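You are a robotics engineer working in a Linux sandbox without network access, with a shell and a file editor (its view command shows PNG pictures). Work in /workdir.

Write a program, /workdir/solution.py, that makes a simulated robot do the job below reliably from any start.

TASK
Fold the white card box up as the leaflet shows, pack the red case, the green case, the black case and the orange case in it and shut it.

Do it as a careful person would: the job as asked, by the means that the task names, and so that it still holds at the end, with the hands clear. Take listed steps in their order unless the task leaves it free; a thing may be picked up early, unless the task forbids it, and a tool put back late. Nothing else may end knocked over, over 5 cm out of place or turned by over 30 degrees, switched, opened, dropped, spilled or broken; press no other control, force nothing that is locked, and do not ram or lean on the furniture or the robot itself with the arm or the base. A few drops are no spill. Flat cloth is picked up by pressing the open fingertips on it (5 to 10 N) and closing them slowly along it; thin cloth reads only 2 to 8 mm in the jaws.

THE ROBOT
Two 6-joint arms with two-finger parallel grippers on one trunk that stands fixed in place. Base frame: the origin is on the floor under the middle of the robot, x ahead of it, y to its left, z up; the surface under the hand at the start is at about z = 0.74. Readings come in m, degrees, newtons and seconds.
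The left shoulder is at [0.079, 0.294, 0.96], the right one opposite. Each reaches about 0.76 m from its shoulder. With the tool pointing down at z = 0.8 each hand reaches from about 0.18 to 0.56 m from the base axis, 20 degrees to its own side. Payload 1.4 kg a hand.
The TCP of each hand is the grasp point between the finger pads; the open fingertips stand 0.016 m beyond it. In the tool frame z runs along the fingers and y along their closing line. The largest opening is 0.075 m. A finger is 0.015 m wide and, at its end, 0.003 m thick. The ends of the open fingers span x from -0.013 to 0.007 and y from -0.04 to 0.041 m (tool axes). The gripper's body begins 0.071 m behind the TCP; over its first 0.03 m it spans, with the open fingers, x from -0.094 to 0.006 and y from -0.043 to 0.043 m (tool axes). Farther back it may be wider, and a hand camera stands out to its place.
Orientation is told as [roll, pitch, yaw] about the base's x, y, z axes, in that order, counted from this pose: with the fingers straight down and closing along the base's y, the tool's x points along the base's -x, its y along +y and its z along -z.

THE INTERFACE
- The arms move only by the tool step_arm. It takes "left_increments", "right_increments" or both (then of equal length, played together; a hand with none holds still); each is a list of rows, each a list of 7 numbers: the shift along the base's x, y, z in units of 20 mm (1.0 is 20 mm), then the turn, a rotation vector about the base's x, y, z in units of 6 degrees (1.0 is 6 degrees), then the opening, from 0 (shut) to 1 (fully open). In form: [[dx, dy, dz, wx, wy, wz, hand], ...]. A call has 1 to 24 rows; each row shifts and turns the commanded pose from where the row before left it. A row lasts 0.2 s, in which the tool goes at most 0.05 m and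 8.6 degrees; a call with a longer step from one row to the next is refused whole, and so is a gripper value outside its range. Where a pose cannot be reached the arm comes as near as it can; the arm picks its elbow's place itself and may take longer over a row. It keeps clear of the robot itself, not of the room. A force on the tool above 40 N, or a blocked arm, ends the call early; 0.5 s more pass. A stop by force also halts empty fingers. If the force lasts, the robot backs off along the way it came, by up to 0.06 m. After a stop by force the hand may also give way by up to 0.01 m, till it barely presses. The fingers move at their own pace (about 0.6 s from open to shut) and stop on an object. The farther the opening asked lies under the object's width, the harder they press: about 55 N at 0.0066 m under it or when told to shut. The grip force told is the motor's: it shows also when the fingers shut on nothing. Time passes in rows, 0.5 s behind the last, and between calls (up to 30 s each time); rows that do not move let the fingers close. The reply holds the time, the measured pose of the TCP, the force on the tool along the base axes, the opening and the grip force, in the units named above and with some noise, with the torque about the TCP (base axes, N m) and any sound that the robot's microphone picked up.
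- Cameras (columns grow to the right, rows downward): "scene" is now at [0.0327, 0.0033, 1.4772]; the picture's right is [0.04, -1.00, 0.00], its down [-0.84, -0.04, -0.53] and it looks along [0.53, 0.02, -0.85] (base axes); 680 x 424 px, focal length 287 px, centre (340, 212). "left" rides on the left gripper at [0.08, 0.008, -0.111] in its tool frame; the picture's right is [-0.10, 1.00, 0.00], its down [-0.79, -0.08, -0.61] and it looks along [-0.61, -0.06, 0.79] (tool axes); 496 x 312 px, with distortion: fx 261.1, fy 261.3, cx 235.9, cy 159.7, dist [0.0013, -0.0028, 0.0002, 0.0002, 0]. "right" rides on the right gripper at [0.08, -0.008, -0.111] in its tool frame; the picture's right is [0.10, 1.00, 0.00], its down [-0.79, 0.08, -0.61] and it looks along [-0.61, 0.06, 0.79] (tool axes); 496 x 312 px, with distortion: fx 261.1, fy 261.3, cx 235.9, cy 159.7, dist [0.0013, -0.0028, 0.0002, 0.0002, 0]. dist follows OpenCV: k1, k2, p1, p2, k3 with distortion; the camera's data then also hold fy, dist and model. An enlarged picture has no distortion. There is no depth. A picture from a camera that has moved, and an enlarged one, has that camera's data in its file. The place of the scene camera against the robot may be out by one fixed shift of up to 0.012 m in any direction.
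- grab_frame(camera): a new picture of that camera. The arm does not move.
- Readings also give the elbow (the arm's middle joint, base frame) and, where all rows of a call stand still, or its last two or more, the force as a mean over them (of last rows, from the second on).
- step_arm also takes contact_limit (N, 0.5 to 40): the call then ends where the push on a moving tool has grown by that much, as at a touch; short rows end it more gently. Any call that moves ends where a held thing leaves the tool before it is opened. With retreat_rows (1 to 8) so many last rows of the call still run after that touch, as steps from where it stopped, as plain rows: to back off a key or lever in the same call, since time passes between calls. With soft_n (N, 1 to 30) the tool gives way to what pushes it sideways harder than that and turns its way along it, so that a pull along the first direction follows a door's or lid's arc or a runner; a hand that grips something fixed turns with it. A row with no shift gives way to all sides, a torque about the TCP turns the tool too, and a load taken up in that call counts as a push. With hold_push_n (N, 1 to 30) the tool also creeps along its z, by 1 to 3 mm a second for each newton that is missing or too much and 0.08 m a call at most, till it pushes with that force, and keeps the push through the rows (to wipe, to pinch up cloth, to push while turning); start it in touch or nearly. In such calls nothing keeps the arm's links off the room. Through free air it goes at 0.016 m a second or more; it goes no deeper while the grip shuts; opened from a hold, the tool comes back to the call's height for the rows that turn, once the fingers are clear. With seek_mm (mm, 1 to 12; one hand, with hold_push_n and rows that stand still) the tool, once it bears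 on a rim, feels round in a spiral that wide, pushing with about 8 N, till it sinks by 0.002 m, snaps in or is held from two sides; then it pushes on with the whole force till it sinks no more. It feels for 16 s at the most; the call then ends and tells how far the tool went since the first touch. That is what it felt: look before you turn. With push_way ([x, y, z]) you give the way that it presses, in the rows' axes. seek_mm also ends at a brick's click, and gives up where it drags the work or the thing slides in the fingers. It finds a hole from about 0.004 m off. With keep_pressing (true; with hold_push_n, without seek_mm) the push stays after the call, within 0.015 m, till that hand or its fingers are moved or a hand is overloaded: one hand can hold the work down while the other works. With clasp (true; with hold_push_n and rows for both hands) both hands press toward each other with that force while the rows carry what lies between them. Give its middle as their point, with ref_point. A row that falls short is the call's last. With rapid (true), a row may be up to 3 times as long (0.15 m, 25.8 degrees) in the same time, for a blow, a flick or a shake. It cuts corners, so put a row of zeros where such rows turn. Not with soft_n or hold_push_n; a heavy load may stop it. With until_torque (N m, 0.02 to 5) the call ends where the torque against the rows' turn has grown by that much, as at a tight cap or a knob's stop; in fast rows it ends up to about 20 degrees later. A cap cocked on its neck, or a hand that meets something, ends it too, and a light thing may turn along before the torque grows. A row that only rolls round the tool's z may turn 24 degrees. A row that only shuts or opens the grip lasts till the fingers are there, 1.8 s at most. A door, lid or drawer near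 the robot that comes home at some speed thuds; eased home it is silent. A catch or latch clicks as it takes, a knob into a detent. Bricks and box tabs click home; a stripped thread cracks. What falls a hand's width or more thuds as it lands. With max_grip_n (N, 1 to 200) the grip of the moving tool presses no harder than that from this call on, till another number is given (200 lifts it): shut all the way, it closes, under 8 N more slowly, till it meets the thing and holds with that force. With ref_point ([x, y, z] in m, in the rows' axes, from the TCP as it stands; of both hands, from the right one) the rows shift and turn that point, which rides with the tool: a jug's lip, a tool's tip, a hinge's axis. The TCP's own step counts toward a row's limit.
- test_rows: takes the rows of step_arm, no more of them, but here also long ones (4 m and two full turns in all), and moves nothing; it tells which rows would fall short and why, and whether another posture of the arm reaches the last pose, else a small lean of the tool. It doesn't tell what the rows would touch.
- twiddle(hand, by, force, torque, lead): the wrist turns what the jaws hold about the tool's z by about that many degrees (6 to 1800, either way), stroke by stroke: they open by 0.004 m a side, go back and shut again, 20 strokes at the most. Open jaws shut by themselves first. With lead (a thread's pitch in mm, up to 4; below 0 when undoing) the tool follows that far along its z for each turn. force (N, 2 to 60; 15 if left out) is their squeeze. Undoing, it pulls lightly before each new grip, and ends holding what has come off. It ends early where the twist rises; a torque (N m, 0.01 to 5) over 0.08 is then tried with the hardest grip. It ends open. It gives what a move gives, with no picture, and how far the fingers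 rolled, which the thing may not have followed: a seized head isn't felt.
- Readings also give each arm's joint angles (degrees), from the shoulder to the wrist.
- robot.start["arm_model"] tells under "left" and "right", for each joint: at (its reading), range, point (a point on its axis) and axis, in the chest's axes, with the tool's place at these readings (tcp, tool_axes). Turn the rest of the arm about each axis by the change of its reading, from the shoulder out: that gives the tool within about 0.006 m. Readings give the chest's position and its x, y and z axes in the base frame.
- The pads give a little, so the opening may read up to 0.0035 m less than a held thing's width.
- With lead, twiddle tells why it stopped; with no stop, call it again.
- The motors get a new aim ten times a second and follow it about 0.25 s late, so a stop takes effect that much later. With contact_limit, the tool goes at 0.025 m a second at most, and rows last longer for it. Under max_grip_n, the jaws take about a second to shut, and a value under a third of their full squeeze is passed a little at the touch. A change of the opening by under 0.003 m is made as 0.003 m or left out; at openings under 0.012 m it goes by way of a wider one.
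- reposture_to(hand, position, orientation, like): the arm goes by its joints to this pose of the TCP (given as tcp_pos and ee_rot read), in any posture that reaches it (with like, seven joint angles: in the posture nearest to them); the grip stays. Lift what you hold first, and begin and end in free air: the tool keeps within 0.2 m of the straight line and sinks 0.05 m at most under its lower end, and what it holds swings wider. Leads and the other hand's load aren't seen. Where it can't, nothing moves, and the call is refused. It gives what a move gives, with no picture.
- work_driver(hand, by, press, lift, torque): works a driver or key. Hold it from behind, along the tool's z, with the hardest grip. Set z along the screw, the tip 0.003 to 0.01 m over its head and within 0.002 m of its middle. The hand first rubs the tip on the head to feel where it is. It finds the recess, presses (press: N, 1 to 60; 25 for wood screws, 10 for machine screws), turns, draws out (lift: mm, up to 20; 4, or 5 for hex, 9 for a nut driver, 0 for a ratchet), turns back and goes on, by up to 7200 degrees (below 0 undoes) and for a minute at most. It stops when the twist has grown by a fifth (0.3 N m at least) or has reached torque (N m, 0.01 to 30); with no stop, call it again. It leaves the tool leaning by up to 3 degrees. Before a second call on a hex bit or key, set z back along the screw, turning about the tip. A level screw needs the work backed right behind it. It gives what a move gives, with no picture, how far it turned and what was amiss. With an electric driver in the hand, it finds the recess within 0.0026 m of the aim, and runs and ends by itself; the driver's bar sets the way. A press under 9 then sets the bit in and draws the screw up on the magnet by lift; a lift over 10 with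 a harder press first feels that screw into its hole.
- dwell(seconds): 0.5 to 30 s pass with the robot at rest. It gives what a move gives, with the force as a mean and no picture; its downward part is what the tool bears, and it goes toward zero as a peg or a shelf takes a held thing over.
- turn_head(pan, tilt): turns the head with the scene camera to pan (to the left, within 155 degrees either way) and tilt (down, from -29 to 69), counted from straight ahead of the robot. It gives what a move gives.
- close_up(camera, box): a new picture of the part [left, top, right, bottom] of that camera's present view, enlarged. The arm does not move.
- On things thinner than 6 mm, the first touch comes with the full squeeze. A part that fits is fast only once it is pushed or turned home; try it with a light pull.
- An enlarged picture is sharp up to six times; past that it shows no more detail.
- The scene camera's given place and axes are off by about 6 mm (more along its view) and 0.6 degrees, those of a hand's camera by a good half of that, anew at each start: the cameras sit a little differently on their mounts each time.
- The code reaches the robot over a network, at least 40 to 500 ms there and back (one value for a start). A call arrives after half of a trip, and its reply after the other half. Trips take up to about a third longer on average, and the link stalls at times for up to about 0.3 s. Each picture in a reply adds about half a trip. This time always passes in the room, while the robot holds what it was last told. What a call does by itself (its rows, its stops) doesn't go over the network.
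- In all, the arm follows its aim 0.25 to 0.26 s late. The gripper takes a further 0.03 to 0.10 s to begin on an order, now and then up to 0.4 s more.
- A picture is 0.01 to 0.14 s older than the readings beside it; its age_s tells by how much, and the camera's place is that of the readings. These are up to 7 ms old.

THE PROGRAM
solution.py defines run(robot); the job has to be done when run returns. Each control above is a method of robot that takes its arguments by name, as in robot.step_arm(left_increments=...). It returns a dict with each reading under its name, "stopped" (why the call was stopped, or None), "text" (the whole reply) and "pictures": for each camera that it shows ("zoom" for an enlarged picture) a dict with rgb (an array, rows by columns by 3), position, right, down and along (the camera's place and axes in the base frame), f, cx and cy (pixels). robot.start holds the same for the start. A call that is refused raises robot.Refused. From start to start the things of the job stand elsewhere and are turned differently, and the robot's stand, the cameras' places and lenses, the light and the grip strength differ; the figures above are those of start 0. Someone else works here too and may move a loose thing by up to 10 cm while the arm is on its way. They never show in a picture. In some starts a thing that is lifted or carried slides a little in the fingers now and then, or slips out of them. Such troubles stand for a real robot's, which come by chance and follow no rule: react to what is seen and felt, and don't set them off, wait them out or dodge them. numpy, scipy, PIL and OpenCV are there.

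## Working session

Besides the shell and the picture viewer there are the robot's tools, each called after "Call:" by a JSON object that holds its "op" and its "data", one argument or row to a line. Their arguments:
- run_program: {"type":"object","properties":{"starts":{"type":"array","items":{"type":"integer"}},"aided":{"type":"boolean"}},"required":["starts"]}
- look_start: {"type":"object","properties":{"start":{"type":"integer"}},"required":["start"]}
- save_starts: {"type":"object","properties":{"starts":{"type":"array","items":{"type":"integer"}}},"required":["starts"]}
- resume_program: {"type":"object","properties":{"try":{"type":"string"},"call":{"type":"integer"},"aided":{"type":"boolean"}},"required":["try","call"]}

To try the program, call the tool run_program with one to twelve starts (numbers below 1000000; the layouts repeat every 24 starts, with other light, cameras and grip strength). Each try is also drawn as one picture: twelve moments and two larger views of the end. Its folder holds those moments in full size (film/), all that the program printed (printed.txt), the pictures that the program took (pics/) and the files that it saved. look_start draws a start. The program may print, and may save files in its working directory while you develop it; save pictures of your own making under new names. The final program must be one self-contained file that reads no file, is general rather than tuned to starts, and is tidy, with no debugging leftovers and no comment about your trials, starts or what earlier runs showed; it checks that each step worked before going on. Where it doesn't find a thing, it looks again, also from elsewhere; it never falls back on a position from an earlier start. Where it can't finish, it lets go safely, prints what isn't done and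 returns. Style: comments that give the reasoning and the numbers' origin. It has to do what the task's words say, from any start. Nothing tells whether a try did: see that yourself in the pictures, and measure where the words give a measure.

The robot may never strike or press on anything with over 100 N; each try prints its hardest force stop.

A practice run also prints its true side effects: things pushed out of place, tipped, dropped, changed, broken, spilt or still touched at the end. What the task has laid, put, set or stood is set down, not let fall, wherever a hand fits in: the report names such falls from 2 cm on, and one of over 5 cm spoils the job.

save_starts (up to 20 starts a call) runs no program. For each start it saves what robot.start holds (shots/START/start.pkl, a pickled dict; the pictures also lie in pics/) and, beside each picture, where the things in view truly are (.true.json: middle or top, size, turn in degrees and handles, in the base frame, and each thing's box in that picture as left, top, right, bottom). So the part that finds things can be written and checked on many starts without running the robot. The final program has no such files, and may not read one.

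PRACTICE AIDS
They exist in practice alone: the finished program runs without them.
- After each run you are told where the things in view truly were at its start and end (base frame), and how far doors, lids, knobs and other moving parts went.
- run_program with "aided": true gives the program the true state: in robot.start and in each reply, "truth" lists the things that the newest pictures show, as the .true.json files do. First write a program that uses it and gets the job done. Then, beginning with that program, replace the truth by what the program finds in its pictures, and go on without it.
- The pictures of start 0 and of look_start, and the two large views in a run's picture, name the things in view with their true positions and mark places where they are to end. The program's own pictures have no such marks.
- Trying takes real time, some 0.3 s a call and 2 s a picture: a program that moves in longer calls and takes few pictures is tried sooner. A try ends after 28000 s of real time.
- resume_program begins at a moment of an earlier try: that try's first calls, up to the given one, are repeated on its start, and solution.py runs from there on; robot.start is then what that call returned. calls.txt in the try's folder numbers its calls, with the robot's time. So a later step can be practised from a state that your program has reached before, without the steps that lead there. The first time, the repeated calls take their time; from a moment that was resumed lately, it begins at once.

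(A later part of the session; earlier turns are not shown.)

```bash
cd /workdir && cat src/a_kin.py src/b_move.py
```

```text
import re
from collections import Counter, namedtuple
from contextlib import suppress
from copy import copy
from itertools import product

import cv2
import numpy as np
from scipy import ndimage as ndi
from scipy.optimize import least_squares
from scipy.spatial import KDTree
from scipy.spatial.transform import Rotation

rad, deg = np.radians, np.degrees
HANDS = ("left", "right")
SIDE = {"left": 1, "right": -1}
TABLE = 0.74


class Trouble(Exception):
    """A step that could not be done."""


class Moved(Trouble):
    """A thing is no longer where it was seen."""


# ---------------------------------------------------------------- geometry

def rot_x(a):
    c, s = np.cos(a), np.sin(a)
    return np.array([[1, 0, 0], [0, c, -s], [0, s, c]])


def rot_y(a):
    c, s = np.cos(a), np.sin(a)
    return np.array([[c, 0, s], [0, 1, 0], [-s, 0, c]])


def rot_z(a):
    c, s = np.cos(a), np.sin(a)
    return np.array([[c, -s, 0], [s, c, 0], [0, 0, 1]])


def turn(vector):
    return cv2.Rodrigues(np.asarray(vector, float))[0]


def turn_vector(R):
    return Rotation.from_matrix(R).as_rotvec()


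def unit(v):
    return np.asarray(v, float) / np.linalg.norm(v)


def wrap(a, period=2 * np.pi):
    return (a + period / 2) % period - period / 2


DOWN = np.diag([-1.0, 1.0, -1.0])


def from_angles(roll, pitch, yaw):
    """Tool axes for an orientation as the readings give it."""
    return rot_z(rad(yaw)) @ rot_y(rad(pitch)) @ rot_x(rad(roll)) @ DOWN


# ---------------------------------------------------------------- the arms
# Link lengths and joint ranges are those of robot.start["arm_model"], without its idle third
# joint. Poses in this program are those of the middle of the fingers' end, not of the TCP.

LOW = rad([-148, -88, 2, -88, 2, -118])
HIGH = rad([173, 118, 175, 88, 178, 118])
LEVEL = np.array([[0.0, 0, 1], [0, 1, 0], [-1, 0, 0]])   # tool axes of the straight wrist
TIP = np.array([0.001, 0, 0.016])                        # the fingers' end, from the TCP
WRIST = np.array([0.045, 0, 0.1823])                     # the fingers' end, from the wrist
GAP = 0.075


def chain(hand, q):
    """Points and axes of the six joints, then place and axes of the fingers' end."""
    s = SIDE[hand]
    R1 = rot_z(-s * q[0])
    R2 = R1 @ rot_y(q[1])
    R3 = R2 @ rot_y(q[2] - np.pi / 2)
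    R4 = R3 @ rot_y(q[3])
    R5 = R4 @ rot_z(s * (q[4] - np.pi / 2))
    R = R5 @ rot_x(-s * q[5]) @ LEVEL
    points = np.cumsum([[0.06, 0.3 * s, 0.96], R1 @ [0.02, 0, 0], R2 @ [0, 0, 0.264],
                        R3 @ [0.245, 0, 0.06], R4 @ [0.074, 0, 0], [0, 0, 0]], axis=0)
    axes = np.array([[0, 0, -s], R1[:, 1], R1[:, 1], R1[:, 1], s * R4[:, 2], -s * R5[:, 0]])
    return points, axes, points[5] + R @ WRIST, R


def forward(hand, q):
    return chain(hand, q)[2:]


def inverse(hand, p, R):
    """Joint angles with the elbow up, or None where the arm is too short."""
    s = SIDE[hand]
    w = p - R @ WRIST - [0.06, 0.3 * s, 0.96]
    swing = np.arctan2(w[1], w[0])
    M = rot_z(-swing) @ R @ LEVEL.T
    pitch = np.arctan2(-M[2, 0], M[0, 0])
    out, up = np.hypot(w[0], w[1]) - 0.02 - 0.074 * np.cos(pitch), w[2] + 0.074 * np.sin(pitch)
    upper, fore = 0.264, np.hypot(0.245, 0.06)
    c = (out ** 2 + up ** 2 - upper ** 2 - fore ** 2) / (2 * upper * fore)
    if abs(c) > 1:
        return None
    bend = np.arccos(c)
    shoulder = np.arctan2(out, up) - np.arctan2(fore * np.sin(bend), upper + fore * c)
    elbow = bend + np.arctan2(0.06, 0.245)
    return np.array([-s * swing, shoulder, elbow, pitch - shoulder - elbow + np.pi / 2,
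                     np.pi / 2 + s * np.arcsin(np.clip(M[1, 0], -1, 1)),
                     -s * np.arctan2(-M[1, 2], M[1, 1])])


def sag(hand, q):
    """The two wrist hinges give 0.8 degrees per N m under the gripper's weight."""
    points, axes, _, R = chain(hand, q)
    out = np.zeros(6)
    for j in (3, 4):
        lever = 1.05 * (points[5] - points[j]) + 0.7 * 0.07 * R[:, 2]
        out[j] = rad(0.8) * axes[j] @ np.cross(lever, [0, 0, -9.81])
    return out


# ---------------------------------------------------------------- motion

STIFFNESS = np.array([80.0, 80, 80, 10, 10, 10])        # N m per radian, from pressing on a table
GIVE = rad([0, 0, 0, 0.8, 0.8, 0.8])                    # per N m: what the wrist gives unread
SOFTEST = 180                                           # N per m, across the tool
FRICTION = rad([0.25, 0.62, 0.40, 0.25, 0.35, 0.35])    # how far a moving joint trails its command


class Way:
    """A waypoint: place and axes of the fingers' end, opening (m), push on the work (N)."""

    def __init__(self, p=None, R=None, gap=None, push=(0, 0, 0)):
        self.p = None if p is None else np.array(p, float)
        self.R, self.gap, self.push = R, gap, np.array(push, float)

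    def after(self, last):
        return Way(last.p if self.p is None else self.p, last.R if self.R is None else self.R,
                   last.gap if self.gap is None else self.gap, self.push)

    def toward(self, other, t):
        return Way(self.p + t * (other.p - self.p), turn(t * turn_vector(other.R @ self.R.T)) @ self.R,
                   self.gap + t * (other.gap - self.gap), self.push + t * (other.push - self.push))

    def moved(self, *shift):
        return Way(self.p + np.ravel(shift), self.R, self.gap)


def dense(ways, step):
    """The same path with its waypoints about step (m) apart."""
    far = np.r_[0, np.cumsum([np.linalg.norm(b.p - a.p) for a, b in zip(ways, ways[1:])])]
    at = np.interp(np.linspace(0, far[-1], int(far[-1] / step) + 2), far, np.arange(len(ways)))
    return [ways[i].toward(ways[i + 1], t - i) for t, i in zip(at, np.minimum(at.astype(int), len(ways) - 2))]


def bending(hand, q, push):
    """How far the command must lie beyond the joints for this push."""
    points, axes, p, _ = chain(hand, q)
    return np.cross(axes, p - points) @ push * (1 / STIFFNESS + GIVE)


class Arm:
    """One arm: where it truly is, and the commands that bring it to a true pose."""

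    def __init__(self, hand, reply):
        self.hand = hand
        self.offset = np.zeros(6)      # true joint angles less their readings
        self.shift = np.zeros(3)       # true place of the arm's foot less the nominal one
        self.droop = np.zeros(6)       # readings less commands, apart from friction
        self.read(reply)
        self.restart()

    def read(self, reply):
        R = from_angles(*reply[self.hand + "_ee_rot"])
        self.told = (np.array(reply[self.hand + "_tcp_pos"]) + R @ TIP, R)
        self.q = inverse(self.hand, *self.told)
        if self.q is None:
            self.q = rad(np.delete(reply[self.hand + "_joint angles"], 2))
        self.gap = reply[self.hand + "_opening"]
        self.force = np.array(reply[self.hand + "_wrist_force"])  #dev

    def restart(self):
        """At the start and after a stop the robot's command is the pose that it reads."""
        self.command, self.q_command = self.told, self.q.copy()
        self.q_aim, self.way = self.q.copy(), np.zeros(6)
        self.goal = Way(*self.pose(), min(self.gap, GAP))

    def true(self, q):
        p, R = forward(self.hand, q + self.offset)
        return p + self.shift, R

    def joints(self, p, R):
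        q = inverse(self.hand, p - self.shift, R)
        return None if q is None else q - self.offset

    def spare(self, p, R):
        """Degrees left to the nearest joint limit; a nearly straight elbow counts as one."""
        q = self.joints(p, R)
        return -90.0 if q is None else deg(min((q - LOW).min(), (HIGH - q).min(), q[2] - rad(22)))

    def pose(self):
        torque = STIFFNESS * (self.q - self.q_command - self.droop + self.way * FRICTION)
        return self.true(self.q + sag(self.hand, self.q) + GIVE * torque)

    def reading_for(self, p, R):
        if self.spare(p, R) < -3:
            raise Trouble(f"the {self.hand} hand can't reach {np.round(p, 3)}")
        q = self.joints(p, R)
        return q - sag(self.hand, q + self.offset)

    def row(self, goal):
        """The row that leads on to goal, with friction and the wanted push allowed for."""
        q = self.reading_for(goal.p, goal.R)
        self.way = np.clip(self.way + (q - self.q_aim) / rad(0.15), -1, 1)
        self.q_aim, self.goal = q, goal
        return self.row_to(q + self.way * FRICTION - self.droop + bending(self.hand, q, goal.push))

    def row_to(self, q):
        self.q_command = np.clip(q, LOW + 0.005, HIGH - 0.005)
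        (p0, R0), (p, R) = self.command, forward(self.hand, self.q_command)
        self.command = (p, R)
        shift, spin = (p - R @ TIP) - (p0 - R0 @ TIP), turn_vector(R @ R0.T)
        return [*(shift / 0.02).tolist(), *(deg(spin) / 6).tolist(), float(np.clip(self.goal.gap / GAP, 0, 1))]

    def trial_rows(self, ways, shift):
        """The rows for these waypoints, with nothing changed in the arm's state."""
        twin = copy(self)
        return [twin.row(Way(w.p + shift, w.R, w.gap, w.push)) for w in ways]

    def miss(self):
        return self.pose()[0] - self.goal.p


class Body:
    """Both arms, moved together along waypoints."""

    def __init__(self, robot):
        self.robot = robot
        self.arm = {h: Arm(h, robot.start) for h in HANDS}
        self.clicked = False    # the front wall's tabs have been heard to go home

    def send(self, rows, **options):
        """One row a step for each hand; gives the number of steps done before the fingers lost touch."""
        pieces, steps = {h: [] for h in rows}, []
        for i, step in enumerate(np.array(list(rows.values())).swapaxes(0, 1)):
            count = int(max(np.linalg.norm(step[:, :3], axis=1).max() / 2.4, np.linalg.norm(step[:, 3:6], axis=1).max() / 1.4)) + 1
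            for h, row in zip(rows, step):
                pieces[h] += [[*(row[:6] / count).tolist(), float(row[6])]] * count
            steps += [i] * count
        size = int(np.ceil(len(steps) / np.ceil(len(steps) / 24)))
        for i in range(0, len(steps), size):
            reply = self.robot.step_arm(**{h + "_increments": r[i:i + size] for h, r in pieces.items()}, **options)
            for arm in self.arm.values():
                arm.read(reply)
            self.clicked |= bool(re.search("heard.*click", reply["text"]))
            stop = reply["stopped"] or "".join(re.findall(".*out of reach.*", reply["text"]))
            if stop:
                for h in rows:
                    self.arm[h].restart()
                if "left the tool" not in stop:
                    raise Trouble(f"a move was cut short: {stop}")
                log("LOST", stop)  #dev
                return steps[min(i + int(re.search(r"row (\d+)", stop).group(1)), len(steps)) - 1]
        return steps[-1] + 1

    def move(self, paths, step=0.015, spin=5.0, rest=0, carrying=False, **options):
        """Straight lines through each hand's waypoints, step (m) and spin (degrees) a row at most."""
        paths = {h: [p] if isinstance(p, Way) else p for h, p in paths.items()}
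        last = {h: self.arm[h].goal for h in paths}
        goals = {h: [] for h in paths}
        for i in range(max(map(len, paths.values()))):
            ends = {h: p[i].after(last[h]) if i < len(p) else last[h] for h, p in paths.items()}
            count = max(max(np.linalg.norm(e.p - last[h].p) / step,
                            deg(np.linalg.norm(turn_vector(e.R @ last[h].R.T))) / spin,
                            np.linalg.norm(e.push - last[h].push) / 3,
                            abs(e.gap - last[h].gap) / 0.025, 1) for h, e in ends.items())
            count = int(np.ceil(count - 1e-6))
            for h, e in ends.items():
                goals[h] += [last[h].toward(e, (k + 1) / count) for k in range(count)]
            last = ends
        for h in paths:
            for g in goals[h]:
                self.arm[h].reading_for(g.p, g.R)
        goals = {h: g + g[-1:] * rest for h, g in goals.items()}
        # Card that slides between the fingers ends a call as a lost load does; the move then goes on.
        for _ in range(8):
            done = self.send({h: [self.arm[h].row(g) for g in goals[h]] for h in paths}, **options)
            goals = {h: g[done:] for h, g in goals.items()}
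            if not any(goals.values()):
                return
            if carrying:
                break
        raise Trouble("what the hand held has left it")

    def travel(self, paths, **options):
        """A brisk move through free air; the miss at its end tells how the arm droops."""
        self.move(paths, step=0.03, spin=6.0, **options)
        for h in paths:
            arm = self.arm[h]
            arm.droop += 0.35 * np.clip(arm.q - arm.q_aim, -0.03, 0.03)

    def follow(self, hand, ways, most=2.2, backing=None):
        """Creep along close waypoints against a load that is known only roughly.

        Each step aims just beyond where the finger has got to, and its lag or lead corrects the
        push, so the soft arm never winds up far enough to shoot ahead.
        """
        arm, places = self.arm[hand], np.array([w.p for w in ways])
        ahead = [unit(d) for d in np.gradient(places, axis=0)]
        expected = [max(w.push @ d, 1.0) for w, d in zip(ways, ahead)]
        here, more = 0, 0.0
        self.move({hand: ways[0]}, step=0.004)
        for _ in range(2 * len(ways) + 10):
            way, direction, size = ways[here + 1], ahead[here + 1], expected[here + 1]
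            extra = np.r_[direction[:2], min(direction[2], 0.55 * np.hypot(*direction[:2]))]   # friction lifts no more than that
            goals = {hand: Way(way.p, way.R, way.gap, way.push + more * (extra / (extra @ direction) if more > 0 else direction))}
            if backing:
                goals.update(backing(goals[hand]))
            self.move(goals)
            self.trace(hand, 2)  #dev
            more = max(more - SOFTEST * arm.miss() @ direction, -size)
            distance = np.linalg.norm(places - arm.pose()[0], axis=1)
            here = distance.argmin()
            if here == len(ways) - 1:
                return True
            if distance[here] > 0.014 or more + size > most * max(expected):
                break
        return False

    def settle(self, hands, within=0.0015, tries=3):
        """Take up what is left of the miss, in free air."""
        for _ in range(tries):
            rows = {}
            for h in hands:
                arm = self.arm[h]
                if np.linalg.norm(arm.miss()) > within:
                    error = arm.q_aim - arm.q
                    way = np.where(abs(error) > rad(0.2), np.sign(error), arm.way)
                    q = arm.q_command + np.where(way * arm.way < 0, (way - arm.way) * FRICTION * 0.8, 0)
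                    arm.way = way
                    rows[h] = [arm.row_to(q + np.where(abs(error) > rad(0.12), 0.8 * error, 0))]
            if not rows:
                return
            self.send(rows)
```

```bash
cd /workdir && cat src/g_plan.py src/e_sight.py
```

```text
# ---------------------------------------------------------------- keeping clear

PARK = {h: Way((0.27, 0.40 * SIDE[h], 0.93), DOWN) for h in HANDS}   # out of the head camera's way
NOTHING = np.zeros((0, 3))
# Balls along the upper arm, forearm and wrist: shares of the six joints' points, then the radius.
LINK_BALLS = np.array([[0, .4, .6, 0, 0, 0, .04], [0, 0, 1, 0, 0, 0, .05], [0, 0, .8, .2, 0, 0, .04],
                       [0, 0, .6, .4, 0, 0, .04], [0, 0, .4, .6, 0, 0, .045], [0, 0, .2, .8, 0, 0, .055],
                       [0, 0, 0, 1, 0, 0, .055], [0, 0, 0, .5, .5, 0, .055], [0, 0, 0, 0, 1, 0, .055]])
# One hand's tool and its key waypoints, the other hand's hold, and the flight that takes both there.
Plan = namedtuple("Plan", "tool work hold paths")


def other(hand):
    return HANDS[hand == "left"]


def apart(a, b):
    """The least distance between two sets of balls."""
    return (np.linalg.norm(a[0][:, :, None] - b[0][:, None], axis=3) - a[1][:, None] - b[1]).min()


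def finger_room(way, points):
    """About how far the nearest of these points is from the hand, by the gripper's given sizes."""
    if len(points) == 0:
        return 1.0
    x, y, z = ((points - way.p) @ way.R).T
    y, back = abs(y) - way.gap / 2, -z
    thickness = np.interp(back, [0, 0.028, 0.08], [0.002, 0.007, 0.025])
    finger = np.max([z, x - 0.007, (-0.005 - back - x) * 0.7, -0.09 - x, y - thickness, -y], axis=0)
    body = np.max([0.085 - back, x - 0.01, -0.096 - x, y - 0.04], axis=0)
    camera = np.linalg.norm(np.c_[x - 0.08, y + way.gap / 2, z + 0.127], axis=1) - 0.026
    return min(finger.min(), body.min(), camera.min())


def tool_at(point, R, gap=0.0, finger=0, push=(0, 0, 0)):
    """The waypoint that puts the lowest corner of a fingertip (0: of both, shut) at a point."""
    corner = np.array([-0.006 * np.clip(R[2, 0] / 0.1, -1, 1), finger * gap / 2, 0])
    return Way(point - R @ corner, R, gap, push)


def best_of(options):
    """The rest of the option whose first entry, a score, is highest and above zero."""
    score, *choice = max(options, key=lambda option: option[0], default=(0,))
    if score <= 0:
        raise Trouble("there is no room for the hands")
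    return choice


class Hands(Eyes):
    """Moves from place to place, and the hold on the box."""

    def __init__(self, robot):
        super().__init__(robot)
        self.box, self.angles, self.cases, self.around = None, dict.fromkeys(PANELS, 0.0), {}, None
        self.wary = 0.0     # margin added for a place that the box has yet to be brought to

    def balls(self, hand, *ways):
        """Centres and radii of balls round the arm at these waypoints, the fingers' ends left out.

        There are two sets of centres: the true pose, and the command, which lies beyond it under
        a push. The robot's own check for self-contact goes by the command.
        """
        arm, true, told, radii = self.arm[hand], [], [], []
        for way in ways:
            g = way.gap * 500
            on_tool = np.array([(-45, 0, -112, 50), (-45, 0, -150, 38), (80, 0, -127, 24), (35, 0, -125, 14)] + [
                ball for s in (1, -1) for ball in
                [(-10, s * (g + 3), -25, 16), (-22, s * (g + 8), -55, 28), (-40, s * (g + 8), -95, 32)]]) / 1000
            q = arm.joints(way.p, way.R)
            for found, angles, shift in ((true, q + arm.offset, arm.shift), (told, q + bending(hand, q, way.push), 0)):
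                joints, _, p, R = chain(hand, angles)
                found.append(np.vstack([p + on_tool[:, :3] @ R.T, LINK_BALLS[:, :6] @ joints]) + shift)
            radii.append(np.r_[on_tool[:, 3], LINK_BALLS[:, 6]])
        return np.array([np.vstack(true), np.vstack(told)]), np.concatenate(radii)

    def room(self, hand, ways, points=NOTHING):
        """The least margin (m) to joint limits, the robot's plate, the table, the wall and these points."""
        least = min(self.arm[hand].spare(w.p, w.R) - 2 for w in ways) * 0.002
        for way in ways:
            if least < self.wary:
                break
            centres, radii = self.balls(hand, way)
            plate = np.hypot(np.maximum(centres[..., 0] - 0.155, 0), np.maximum(centres[..., 2] - 0.895, 0)) - radii
            table = (centres[0, :, 2] - radii)[:4] - TABLE - 0.025
            wall = 0.52 - centres[0, :, 1] - radii
            least = min(least, plate.min(), table.min(), wall.min(), finger_room(way, points) + self.wary)
        return least - self.wary

    def obstacles(self, leave=(), changes={}):
        """Points on what stands up of the box, and on the other things near it."""
        near = self.around.points[np.linalg.norm(self.around.points - self.box.origin, axis=1) < 0.42]
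        return np.vstack([self.box(standing_edges({**self.angles, **changes}, leave)), near])

    def swing(self, hand, a, b):
        """Waypoints from a to b with the joints turning evenly."""
        arm = self.arm[hand]
        qa, qb = arm.joints(a.p, a.R), arm.joints(b.p, b.R)
        if qa is None or qb is None:
            return [b]
        count = int(deg(abs(qb - qa).max()) / 4) + 1
        ways = []
        for t in np.arange(1, count + 1) / count:
            p, R = arm.true(qa + t * (qb - qa))
            p[2] = max(p[2], a.p[2] + t * (b.p[2] - a.p[2]))
            ways.append(self.drawn_in(hand, Way(p, R, a.gap + t * (b.gap - a.gap))))
        return ways

    def drawn_in(self, hand, way):
        """The waypoint, brought nearer to the shoulder if the arm is too short for it."""
        inward = unit([0.06 - way.p[0], 0.3 * SIDE[hand] - way.p[1], 0])
        ways = (way.moved(k * 0.005 * inward) for k in range(24))
        return next((w for w in ways if self.arm[hand].spare(w.p, w.R) > 1), way)

    def raised(self, hand, way):
        """The same pose, above the box and the other things."""
        height = TABLE + max(0.085, standing_edges(self.angles)[:, 2].max(initial=0) + 0.035)
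        return self.drawn_in(hand, way.moved(0, 0, max(height - way.p[2], 0)))

    def routes(self, hand, start, end):
        """Ways up, across and down: direct, drawn aside, and by the parking place."""
        first, last = self.raised(hand, start), self.raised(hand, end)
        aside = [self.raised(hand, w.moved(0, 0.06 * SIDE[hand], 0)) for w in (first, last)]
        for stops in ([], aside, [PARK[hand].after(end)]):
            if all(self.arm[hand].spare(w.p, w.R) > 0 for w in stops):
                across = [w for a, b in zip([first] + stops, stops + [last]) for w in self.swing(hand, a, b)]
                yield [first] + across + [end.moved(0, 0, 0)]

    def flights(self, ends):
        """Paths that take one hand or both to their waypoints, together or in turn: the roomiest first."""
        options = {h: self.routes(h, self.arm[h].goal, ends[h]) if h in ends else [[self.arm[h].goal]] for h in HANDS}
        options = [[(route, [self.balls(h, w) for w in route], min([self.room(h, [w]) for w in route[1:-2:2]] + [0.0]))
                    for route in routes if all(self.arm[h].joints(w.p, w.R) is not None for w in route)]
                   for h, routes in options.items()]
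        found = []
        for (left, left_balls, left_room), (right, right_balls, right_room) in product(*options):
            n, m = len(left), len(right)
            orders = [(np.linspace(0, n - 1, max(n, m)).round(), np.linspace(0, m - 1, max(n, m)).round()),
                      (np.arange(n + m - 1), np.arange(n + m - 1) - n + 1), (np.arange(n + m - 1) - m + 1, np.arange(n + m - 1))]
            for i, k in orders[:3 if len(ends) == 2 else 1]:
                i, k = np.clip(i, 0, n - 1).astype(int), np.clip(k, 0, m - 1).astype(int)
                gaps = [apart(left_balls[a], right_balls[b]) for a, b in zip(i[::2], k[::2])]
                tight = np.sum(np.maximum(0.05 - np.array(gaps), 0) ** 2)
                paths = {"left": [left[a] for a in i], "right": [right[b] for b in k]}
                found.append((10 * tight - left_room - right_room + 2e-4 * len(i), {h: paths[h] for h in ends}))
        return [paths for _, paths in sorted(found, key=lambda option: option[0])]

    def allowed(self, paths, then):
        """Ask the robot whether it would pass through these poses, each hand a little nearer to the other."""
        rows = {}
        try:
            for h, path in paths.items():
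                count = min(len(path), 24 - len(then.get(h, [])))
                ways = [path[i] for i in np.linspace(0, len(path) - 1, count).round().astype(int)] + then.get(h, [])
                rows[h + "_increments"] = self.arm[h].trial_rows(ways, [0, -(0.003 + self.wary) * SIDE[h] * bool(then), 0])
            text = self.robot.test_rows(**rows)["text"]
        except (self.robot.Refused, Trouble) as refusal:
            text = f"fall short: {refusal}"
        if "fall short" in text: log('      ', text[:200].replace('\n', ' '))  #dev
        return "fall short" not in text

    def flight(self, ends, then={}, tries=8):
        """The first of the flights that the robot allows, along with the work that is to follow; or None."""
        return next((paths for paths in self.flights(ends)[:tries] if self.allowed(paths, then)), None)

    def fly(self, ends):
        paths = self.flight(ends)
        if paths is None:
            raise Trouble("there is no free way for the arms")
        self.travel(paths)

    def reach(self, options):
        """Fly to the start of the best of these options (score, hand, waypoints) that the robot allows."""
        for score, hand, ways in sorted(options, key=lambda option: -option[0])[:12]:
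            paths = self.flight({hand: ways[0]}, {hand: ways}, 2) if score > 0 else None
            if paths:
                self.travel(paths)
                return hand, ways
        raise Trouble("there is no room for the hands")

    def park(self, hands=HANDS):
        ends = {h: PARK[h].after(self.arm[h].goal) for h in hands if np.linalg.norm(self.arm[h].goal.p - PARK[h].p) > 0.02}
        if ends:
            self.fly(ends)

    def holds(self, hand, spots, force, points=None):
        """Poses for pressing on one of these spots of the card, each with its margin and a cost."""
        points = self.obstacles() if points is None else points
        for (rank, spot), yaw, roll, pitch in product(enumerate(spots), range(-120, 121, 30), (-35, -20, 0, 20, 35), (-25, -12, 0, 15)):
            way = tool_at(self.box(*spot, CARD), from_angles(roll, pitch, yaw), push=(0, 0, -force))
            yield min(self.room(hand, [way], points), self.on_table(way.p)), 2e-5 * np.hypot(roll, pitch) + 0.001 * rank, way

    def presses(self, holds):
        """Either hand's holds as options (score, hand, waypoints) for a press on its own."""
        return [(min(margin, 0.01) / (1 + 100 * cost), hand, [way.moved(0, 0, 0.012), way]) for hand in HANDS for margin, cost, way in holds(hand)]

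    def on_table(self, point):
        return point[0] - self.around.front - 0.012 - self.wary

    def team_up(self, tools, holds):
        """Join the best tools (score, tool, work) of each hand with the other hand's holds that keep clear of the work."""
        options = []
        for hand in HANDS:
            best = sorted((option for option in tools if option[0] > 0 and option[1].hand == hand), key=lambda option: -option[0])[:2]
            usable = [(margin, cost, way, self.balls(other(hand), way)) for margin, cost, way in holds(other(hand)) if margin > 0] if best else []
            for score, tool, work in best:
                busy, pairs = self.balls(hand, *work), []
                for margin, cost, way, there in usable:
                    gap = apart(there, busy) - self.wary
                    if gap > 0:
                        pairs.append((score + min(margin, gap, 0.015) + 0.05 * min(gap, 0.05) - cost, tool, work, way))
                options += sorted(pairs, key=lambda option: -option[0])[:3]
        return self.confirm(options)

    def confirm(self, options):
        """The best of the options (score, tool, work, hold) that the robot itself would go through."""
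        for score, tool, work, hold in sorted(options, key=lambda option: -option[0])[:8]:
            ends = {tool.hand: work[0].moved(0, 0, 0.01), other(tool.hand): hold.moved(0, 0, 0.012)}
            paths = self.flight(ends, {tool.hand: work, other(tool.hand): [hold] * len(work)}, 2)
            if paths:
                log('  plan', round(score, 4), tool.hand, {k: v for k, v in vars(tool).items() if k in ('flip', 'lean', 'pitch')})  #dev
                return Plan(tool, work, hold, paths)
        raise Trouble("there is no room for the hands")

    def check_box(self):
        """Has the box stayed where it was seen? If not, the table shows inside its outline."""
        view = self.look_at(self.box(extent(self.angles)))
        showing = Sight(view).misfit(self.box, self.angles)[0]
        log('  check', round(showing, 2))  #dev
        if showing > 1.5:
            raise Moved("the box has been moved")

    def take_hold(self, plan):
        """Both hands to the work; one then presses the box on the table with its shut fingers."""
        hand = other(plan.tool.hand)
        self.travel(plan.paths)
        self.settle([hand])
        self.check_box()
        self.move({hand: [plan.hold.moved(0, 0, 0), plan.hold]}, step=0.005)

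    def let_go(self, hand):
        self.move({hand: [Way(), self.arm[hand].goal.moved(0, 0, 0.01)]})


# ---------------------------------------------------------------- seeing the box

def facets(name):
    """Corners, middles, outward normals and kinds (1 white, 2 brown cut edge) of a flat panel's facets."""
    outline, up = PANELS[name][3], np.array([0, 0, CARD / 2])
    creases = [PANELS[n][1:3] for n in PANELS if n != "floor" and name in (n, PANELS[n][0])]
    found = [(outline + s * up, s * unit(up), 1) for s in (1, -1)]
    for a, b in zip(outline, np.roll(outline, -1, 0)):
        normal = unit(np.cross(b - a, up))
        creased = any(abs((a - middle) @ out) + abs((b - middle) @ out) < 0.001 for middle, out in creases)
        found.append((np.array([a + up, b + up, b - up, a - up]), normal * np.sign(normal @ (a - outline.mean(0))), 2 - creased))
    corners, normals, kinds = zip(*found)
    starts = np.cumsum([0] + [len(c) for c in corners])
    return np.vstack(corners), starts, np.array([c.mean(0) for c in corners]), np.array(normals), kinds


FACETS = {name: facets(name) for name in PANELS}


def draw_box(shape, eye, to_pixel, box, angles):
    """Paint the facets that face the eye, the lowest first, which is near enough from above."""
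    canvas, found = np.zeros(shape, np.uint8), []
    for name, (corners, starts, middles, normals, kinds) in FACETS.items():
        R, t = folding(name, angles)
        middles, uv = middles @ R.T + t, np.round(to_pixel(box(corners @ R.T + t)) * 16).astype(np.int32)
        for i in np.nonzero(((box.local(eye) - middles) * (normals @ R.T)).sum(1) > 0)[0]:
            found.append((middles[i, 2], uv[starts[i]:starts[i + 1]], kinds[i]))
    for _, uv, kind in sorted(found, key=lambda facet: facet[0]):
        cv2.fillConvexPoly(canvas, uv, kind, shift=4)
    return canvas


def grown(mask, pixels):
    return cv2.dilate(mask.astype(np.uint8), cv2.getStructuringElement(cv2.MORPH_ELLIPSE, (2 * pixels + 1,) * 2))


def search_box(view, angles):
    """Slide and turn the box's outline over a top view: card inside it, table around it."""
    cell, half = 0.004, 72
    x, y = np.arange(-0.1, 1.0, cell), np.arange(-0.7, 0.7, cell)
    top = view.top_view(x, y, TABLE + CARD)
    table = blueness(top) > 0.17
    seen = (~table & (top[..., 0] > 2.0 * np.median(top[table][:, 0]))).astype(np.float32) - table
    best = (-1, None)
    for yaw in rad(np.arange(0, 360, 3)):
        box = Frame(0.42, 0, yaw)
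        shape = draw_box((2 * half + 1,) * 2, view.place,
                         lambda p: (view.ground(p, TABLE + CARD) - box.origin)[:, 1::-1] / cell + half, box, angles) > 0
        ring, band = grown(shape, 3) * ~shape, grown(~shape, 3) * shape
        pattern = (0.2 * shape / shape.sum() + 0.4 * band / band.sum() - 0.4 * ring / ring.sum()).astype(np.float32)
        _, score, _, (j, i) = cv2.minMaxLoc(cv2.matchTemplate(seen, pattern, cv2.TM_CCORR))
        if score > best[0]:
            best = (score, Frame(x[i + half], y[j + half], yaw))
    return best[1]


def align(difference, x, steps, blurs):
    """Gauss-Newton steps that shrink a blurred difference between a drawing and a picture.

    A number that changes nothing in the drawing keeps its value.
    """
    def blurred(x, blur):
        layers = cv2.resize(difference(x).astype(np.float32), None, fx=0.5, fy=0.5, interpolation=cv2.INTER_AREA)
        return cv2.GaussianBlur(layers, (0, 0), blur).ravel()

    for blur in blurs:
        moves = np.diag(steps) * blur * 0.7
        J = np.array([blurred(x + d, blur) - blurred(x - d, blur) for d in moves]) / 2
        x = x - np.clip(np.linalg.solve(J @ J.T + 0.3 * np.eye(len(x)), J @ blurred(x, blur)), -3, 3) @ moves
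    return x


class Sight:
    """A picture sorted into table, white card and brown cut edges, and the box that explains it."""

    def __init__(self, view):
        self.view, blue, red = view, blueness(view.smooth), view.smooth[..., 0]
        table, card = np.median(blue[blue > 0.2]), np.median(blue[red > np.percentile(red, 92)])
        self.table = np.clip((blue - card) / (table - card) * 3 - 1, 0, 1) * (view.smooth[..., 2] > view.smooth[..., 1])
        warm = cv2.GaussianBlur(np.maximum(card - blue, 0), (0, 0), 1)
        thin = cv2.morphologyEx(warm, cv2.MORPH_TOPHAT, cv2.getStructuringElement(cv2.MORPH_ELLIPSE, (11, 11)))
        self.brown = np.clip(thin / 0.1, 0, 1)
        bright = np.clip(red / np.median(red[blue > 0.2]) - 1.3, 0, 1)
        self.white = bright * (1 - self.table) * np.clip(1.5 - abs(blue - card) / 0.1, 0, 1)

    def drawing(self, box, angles):
        return draw_box(self.table.shape, self.view.place, lambda p: self.view.pixel(p) - 0.5, box, angles)

    def score(self, box, angles):
        kinds = self.drawing(box, angles)
        return (self.white - self.table)[kinds == 1].sum() + (4 * self.brown - self.table)[kinds == 2].sum()

    def misfit(self, box, angles):
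        """Table inside the outline and card just outside it, in pixels for each pixel of its length."""
        shape = self.drawing(box, angles) > 0
        inside, around = grown(~shape, 2) == 0, grown(shape, 12) > grown(shape, 2)
        length = max((grown(shape, 1) > shape).sum(), 1)
        return self.table[inside].sum() / length, self.white[around].sum() / length

    def refine(self, box, angles, free, blurs):
        # Other things say nothing about the outline, and a cut edge doesn't look brown beside the table.
        known = np.clip(self.table + self.white + self.brown, 0, 1)
        inland = 1.5 * (1 - cv2.dilate(self.table, np.ones((7, 7))))

        def difference(x):
            kinds = self.drawing(Frame(*x[:3]), {**angles, **dict(zip(free, x[3:]))})
            return np.dstack([known * ((kinds == 0) - self.table), inland * ((kinds == 2) - self.brown)])

        x = align(difference, np.r_[box.x, box.y, box.yaw, [angles.get(name, 0) for name in free]],
                  [0.001, 0.001, 0.008] + [2.0] * len(free), blurs)
        return Frame(*x[:3]), {**angles, **dict(zip(free, np.maximum(x[3:], 0)))}

    def match(self, box, guesses, free):
        for blurs in ((5, 5, 3), (3, 2, 2)):
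            angles = max(guesses, key=lambda guess: self.score(box, guess))
            box, angles = self.refine(box, angles, free if blurs[0] < 5 else [], blurs)
        return self.refine(box, angles, free, (2, 1, 1, 1))

    def fit(self, box, guesses, free):
        """Place and angles, from the likeliest guess at the angles; if that leaves a doubt, from each in turn."""
        best = self.match(box, guesses, free)
        for guess in guesses[1:]:
            if not 0.25 < sum(self.misfit(*best)) < 20:
                break
            best = max(best, self.match(box, [guess], free), key=lambda fit: self.score(*fit))
        return best


# ---------------------------------------------------------------- seeing the cases
# Colours as shares of red, green and blue, once the picture is balanced on the table's colour.

CASE, CASE_HEIGHT = 0.038, 0.018
TABLE_COLOUR = np.array([0.29, 0.41, 0.57])
SHARES = {"red": (0.585, 0.205, 0.21), "green": (0.24, 0.47, 0.29), "black": (0.33, 0.33, 0.34), "orange": (0.53, 0.315, 0.155)}
CUBE = np.array([(x, y, z) for z in (1, 0) for x, y in ((-.5, -.5), (-.5, .5), (.5, .5), (.5, -.5))])


class Case(Frame):
    """A case that lies flat, or stands on a narrow face."""

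    def __init__(self, x, y, yaw, base=0.0, standing=False):
        super().__init__(x, y, yaw, base)
        self.standing, self.period = standing, np.pi if standing else np.pi / 2
        self.corners = self(CUBE * ((CASE_HEIGHT, CASE, CASE) if standing else (CASE, CASE, CASE_HEIGHT)))

    def rim(self):
        """Points round its top."""
        return np.insert(rim_points(self.corners[:4, :2], 0.006, 0.004, 0)[0], 2, self.corners[0, 2], axis=1)


def likeness(rgb, name, tint=0.0):
    """From 0 to 1, how much each pixel looks like this case; its sides take a tint from the table."""
    table = (blueness(rgb) > 0.2) & (rgb[..., 2] > rgb[..., 1])
    rgb = rgb / np.median(rgb[table], axis=0) * TABLE_COLOUR
    total = rgb.sum(-1) + 1e-3
    off, bluer = rgb / total[..., None] - SHARES[name], TABLE_COLOUR / TABLE_COLOUR.sum() - SHARES[name]
    off = np.linalg.norm(off - np.clip(off @ bluer / (bluer @ bluer), -tint / 2, tint)[..., None] * bluer, axis=-1)
    return np.clip(2.2 - off / 0.035, 0, 1) * (np.clip((1.35 - total) / 0.25, 0, 1) if name == "black" else 1)


def search_case(view, name, front):
    """The middles of the likeliest patches of this colour and of a case's size, beyond the table's front edge."""
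    cell = 0.002
    x, y = np.arange(front - 0.005, 0.9, cell), np.arange(-0.54, 0.54, cell)
    like = likeness(view.top_view(x, y, TABLE + 0.012), name)
    radius = np.hypot(*np.mgrid[-18:19, -18:19]) * cell
    disc, ring = radius < 0.018, (radius > 0.03) & (radius < 0.036)
    match = cv2.filter2D(like.astype(np.float32), -1, disc / disc.sum() - 1.2 * ring / ring.sum(), borderType=cv2.BORDER_CONSTANT)
    for _ in range(3):
        _, score, _, (j, i) = cv2.minMaxLoc(match)
        log('   ', name, round(score, 2), round(x[i], 3), round(y[j], 3))  #dev
        if score > 0.3:
            yield np.array([x[i], y[j], TABLE])
        cv2.circle(match, (j, i), 16, 0, -1)


def fit_case(view, name, guess):
    """The place and turn of a case, or None if it isn't about where it is guessed to be."""
    def drawing(x):
        hull = cv2.convexHull(np.round((view.pixel(Case(*x, guess.base, guess.standing).corners) - 0.5) * 16).astype(np.int32))
        return cv2.fillConvexPoly(np.zeros(view.rgb.shape[:2], np.uint8), hull, 1, shift=4)

    # The gold print is filled in, and what lies over 25 mm from the expected outline is left out.
    size = np.linalg.norm(view.pixel(guess(0.001, 0, 0)) - view.pixel(guess(0, 0.001, 0))) / np.sqrt(2)
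    x = np.array([guess.x, guess.y, guess.yaw])
    like = likeness(view.smooth, name, 0.25) * grown(drawing(x), int(25 * size))
    parts, count = ndi.label(ndi.binary_fill_holes(cv2.morphologyEx(like, cv2.MORPH_CLOSE, np.ones((int(3 * size) | 1,) * 2)) > 0.5))
    if count == 0:
        return None
    patch = (parts == np.argmax(ndi.sum(drawing(x), parts, range(1, count + 1))) + 1).astype(np.float32)
    x = align(lambda x: drawing(x) - patch, x, [0.001, 0.001, 1e-6], (6, 6, 4))
    x[2] = min(np.arange(0, guess.period, rad(10)), key=lambda yaw: abs(drawing([*x[:2], yaw]) - patch).sum())
    x = align(lambda x: drawing(x) - patch, x, [0.001, 0.001, 0.04], (3, 2, 1, 1))
    wrong = abs(drawing(x) - patch).sum() / max(drawing(x).sum(), 1)
    log('    fit', name, 'standing' * guess.standing, Frame(*x), round(wrong, 2))  #dev
    x[2] = guess.yaw + wrap(x[2] - guess.yaw, guess.period)
    return Case(*x, guess.base, guess.standing) if wrong < 0.22 and drawing(x).any() else None


# ---------------------------------------------------------------- seeing what else is there

class Surroundings:
    """Where the table is bare or holds only the box and the cases, and what stands on the rest."""

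    CELL = 0.005

    def __init__(self, view, box, angles, cases):
        x, y = np.arange(0.05, 0.95, self.CELL), np.arange(-0.62, 0.62, self.CELL)
        self.corner = np.array([x[0], y[0]])

        def cell(points):
            return (view.ground(points, TABLE)[:, :2] - self.corner)[:, ::-1] / self.CELL

        top = view.top_view(x, y, TABLE)
        table = (blueness(top) > 0.15) & (top[..., 2] > top[..., 1])
        ours = draw_box(table.shape, view.place, cell, box, angles)
        for case in cases:
            cv2.circle(ours, tuple(cell(case.corners).mean(0).round().astype(int).tolist()), 6, 1, -1)
        parts, _ = ndi.label(table)
        table = parts == np.bincount(parts[parts > 0]).argmax()
        bare = table | (grown(ours, 3) > 0)
        self.front = x[np.argmax(table[:, abs(y) < 0.4].mean(1) > 0.25)]
        bare[x < self.front + 0.015] = True
        taken = cv2.morphologyEx(1 - bare.astype(np.uint8), cv2.MORPH_OPEN, np.ones((2, 2))) > 0
        self.free = ndi.distance_transform_edt(~taken) * self.CELL
        # A thing can be no taller than its picture allows: the point above its rim must be taken too.
        rim = np.argwhere(taken & (grown(~taken, 1) > 0))[::2] * self.CELL + self.corner
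        points = np.vstack([np.c_[rim, np.full(len(rim), TABLE + z)] for z in (0.008, 0.03, 0.055, 0.08, 0.11)])
        self.points = points[(self.clearance(view.ground(points, TABLE)) < 0.004) & (abs(points[:, 1] + 0.02) < 0.48) & (points[:, 0] < 0.82)]

    def clearance(self, points):
        i, j = ((np.atleast_2d(points)[:, :2] - self.corner) / self.CELL).T
        return ndi.map_coordinates(self.free, [i, j], order=1)
```

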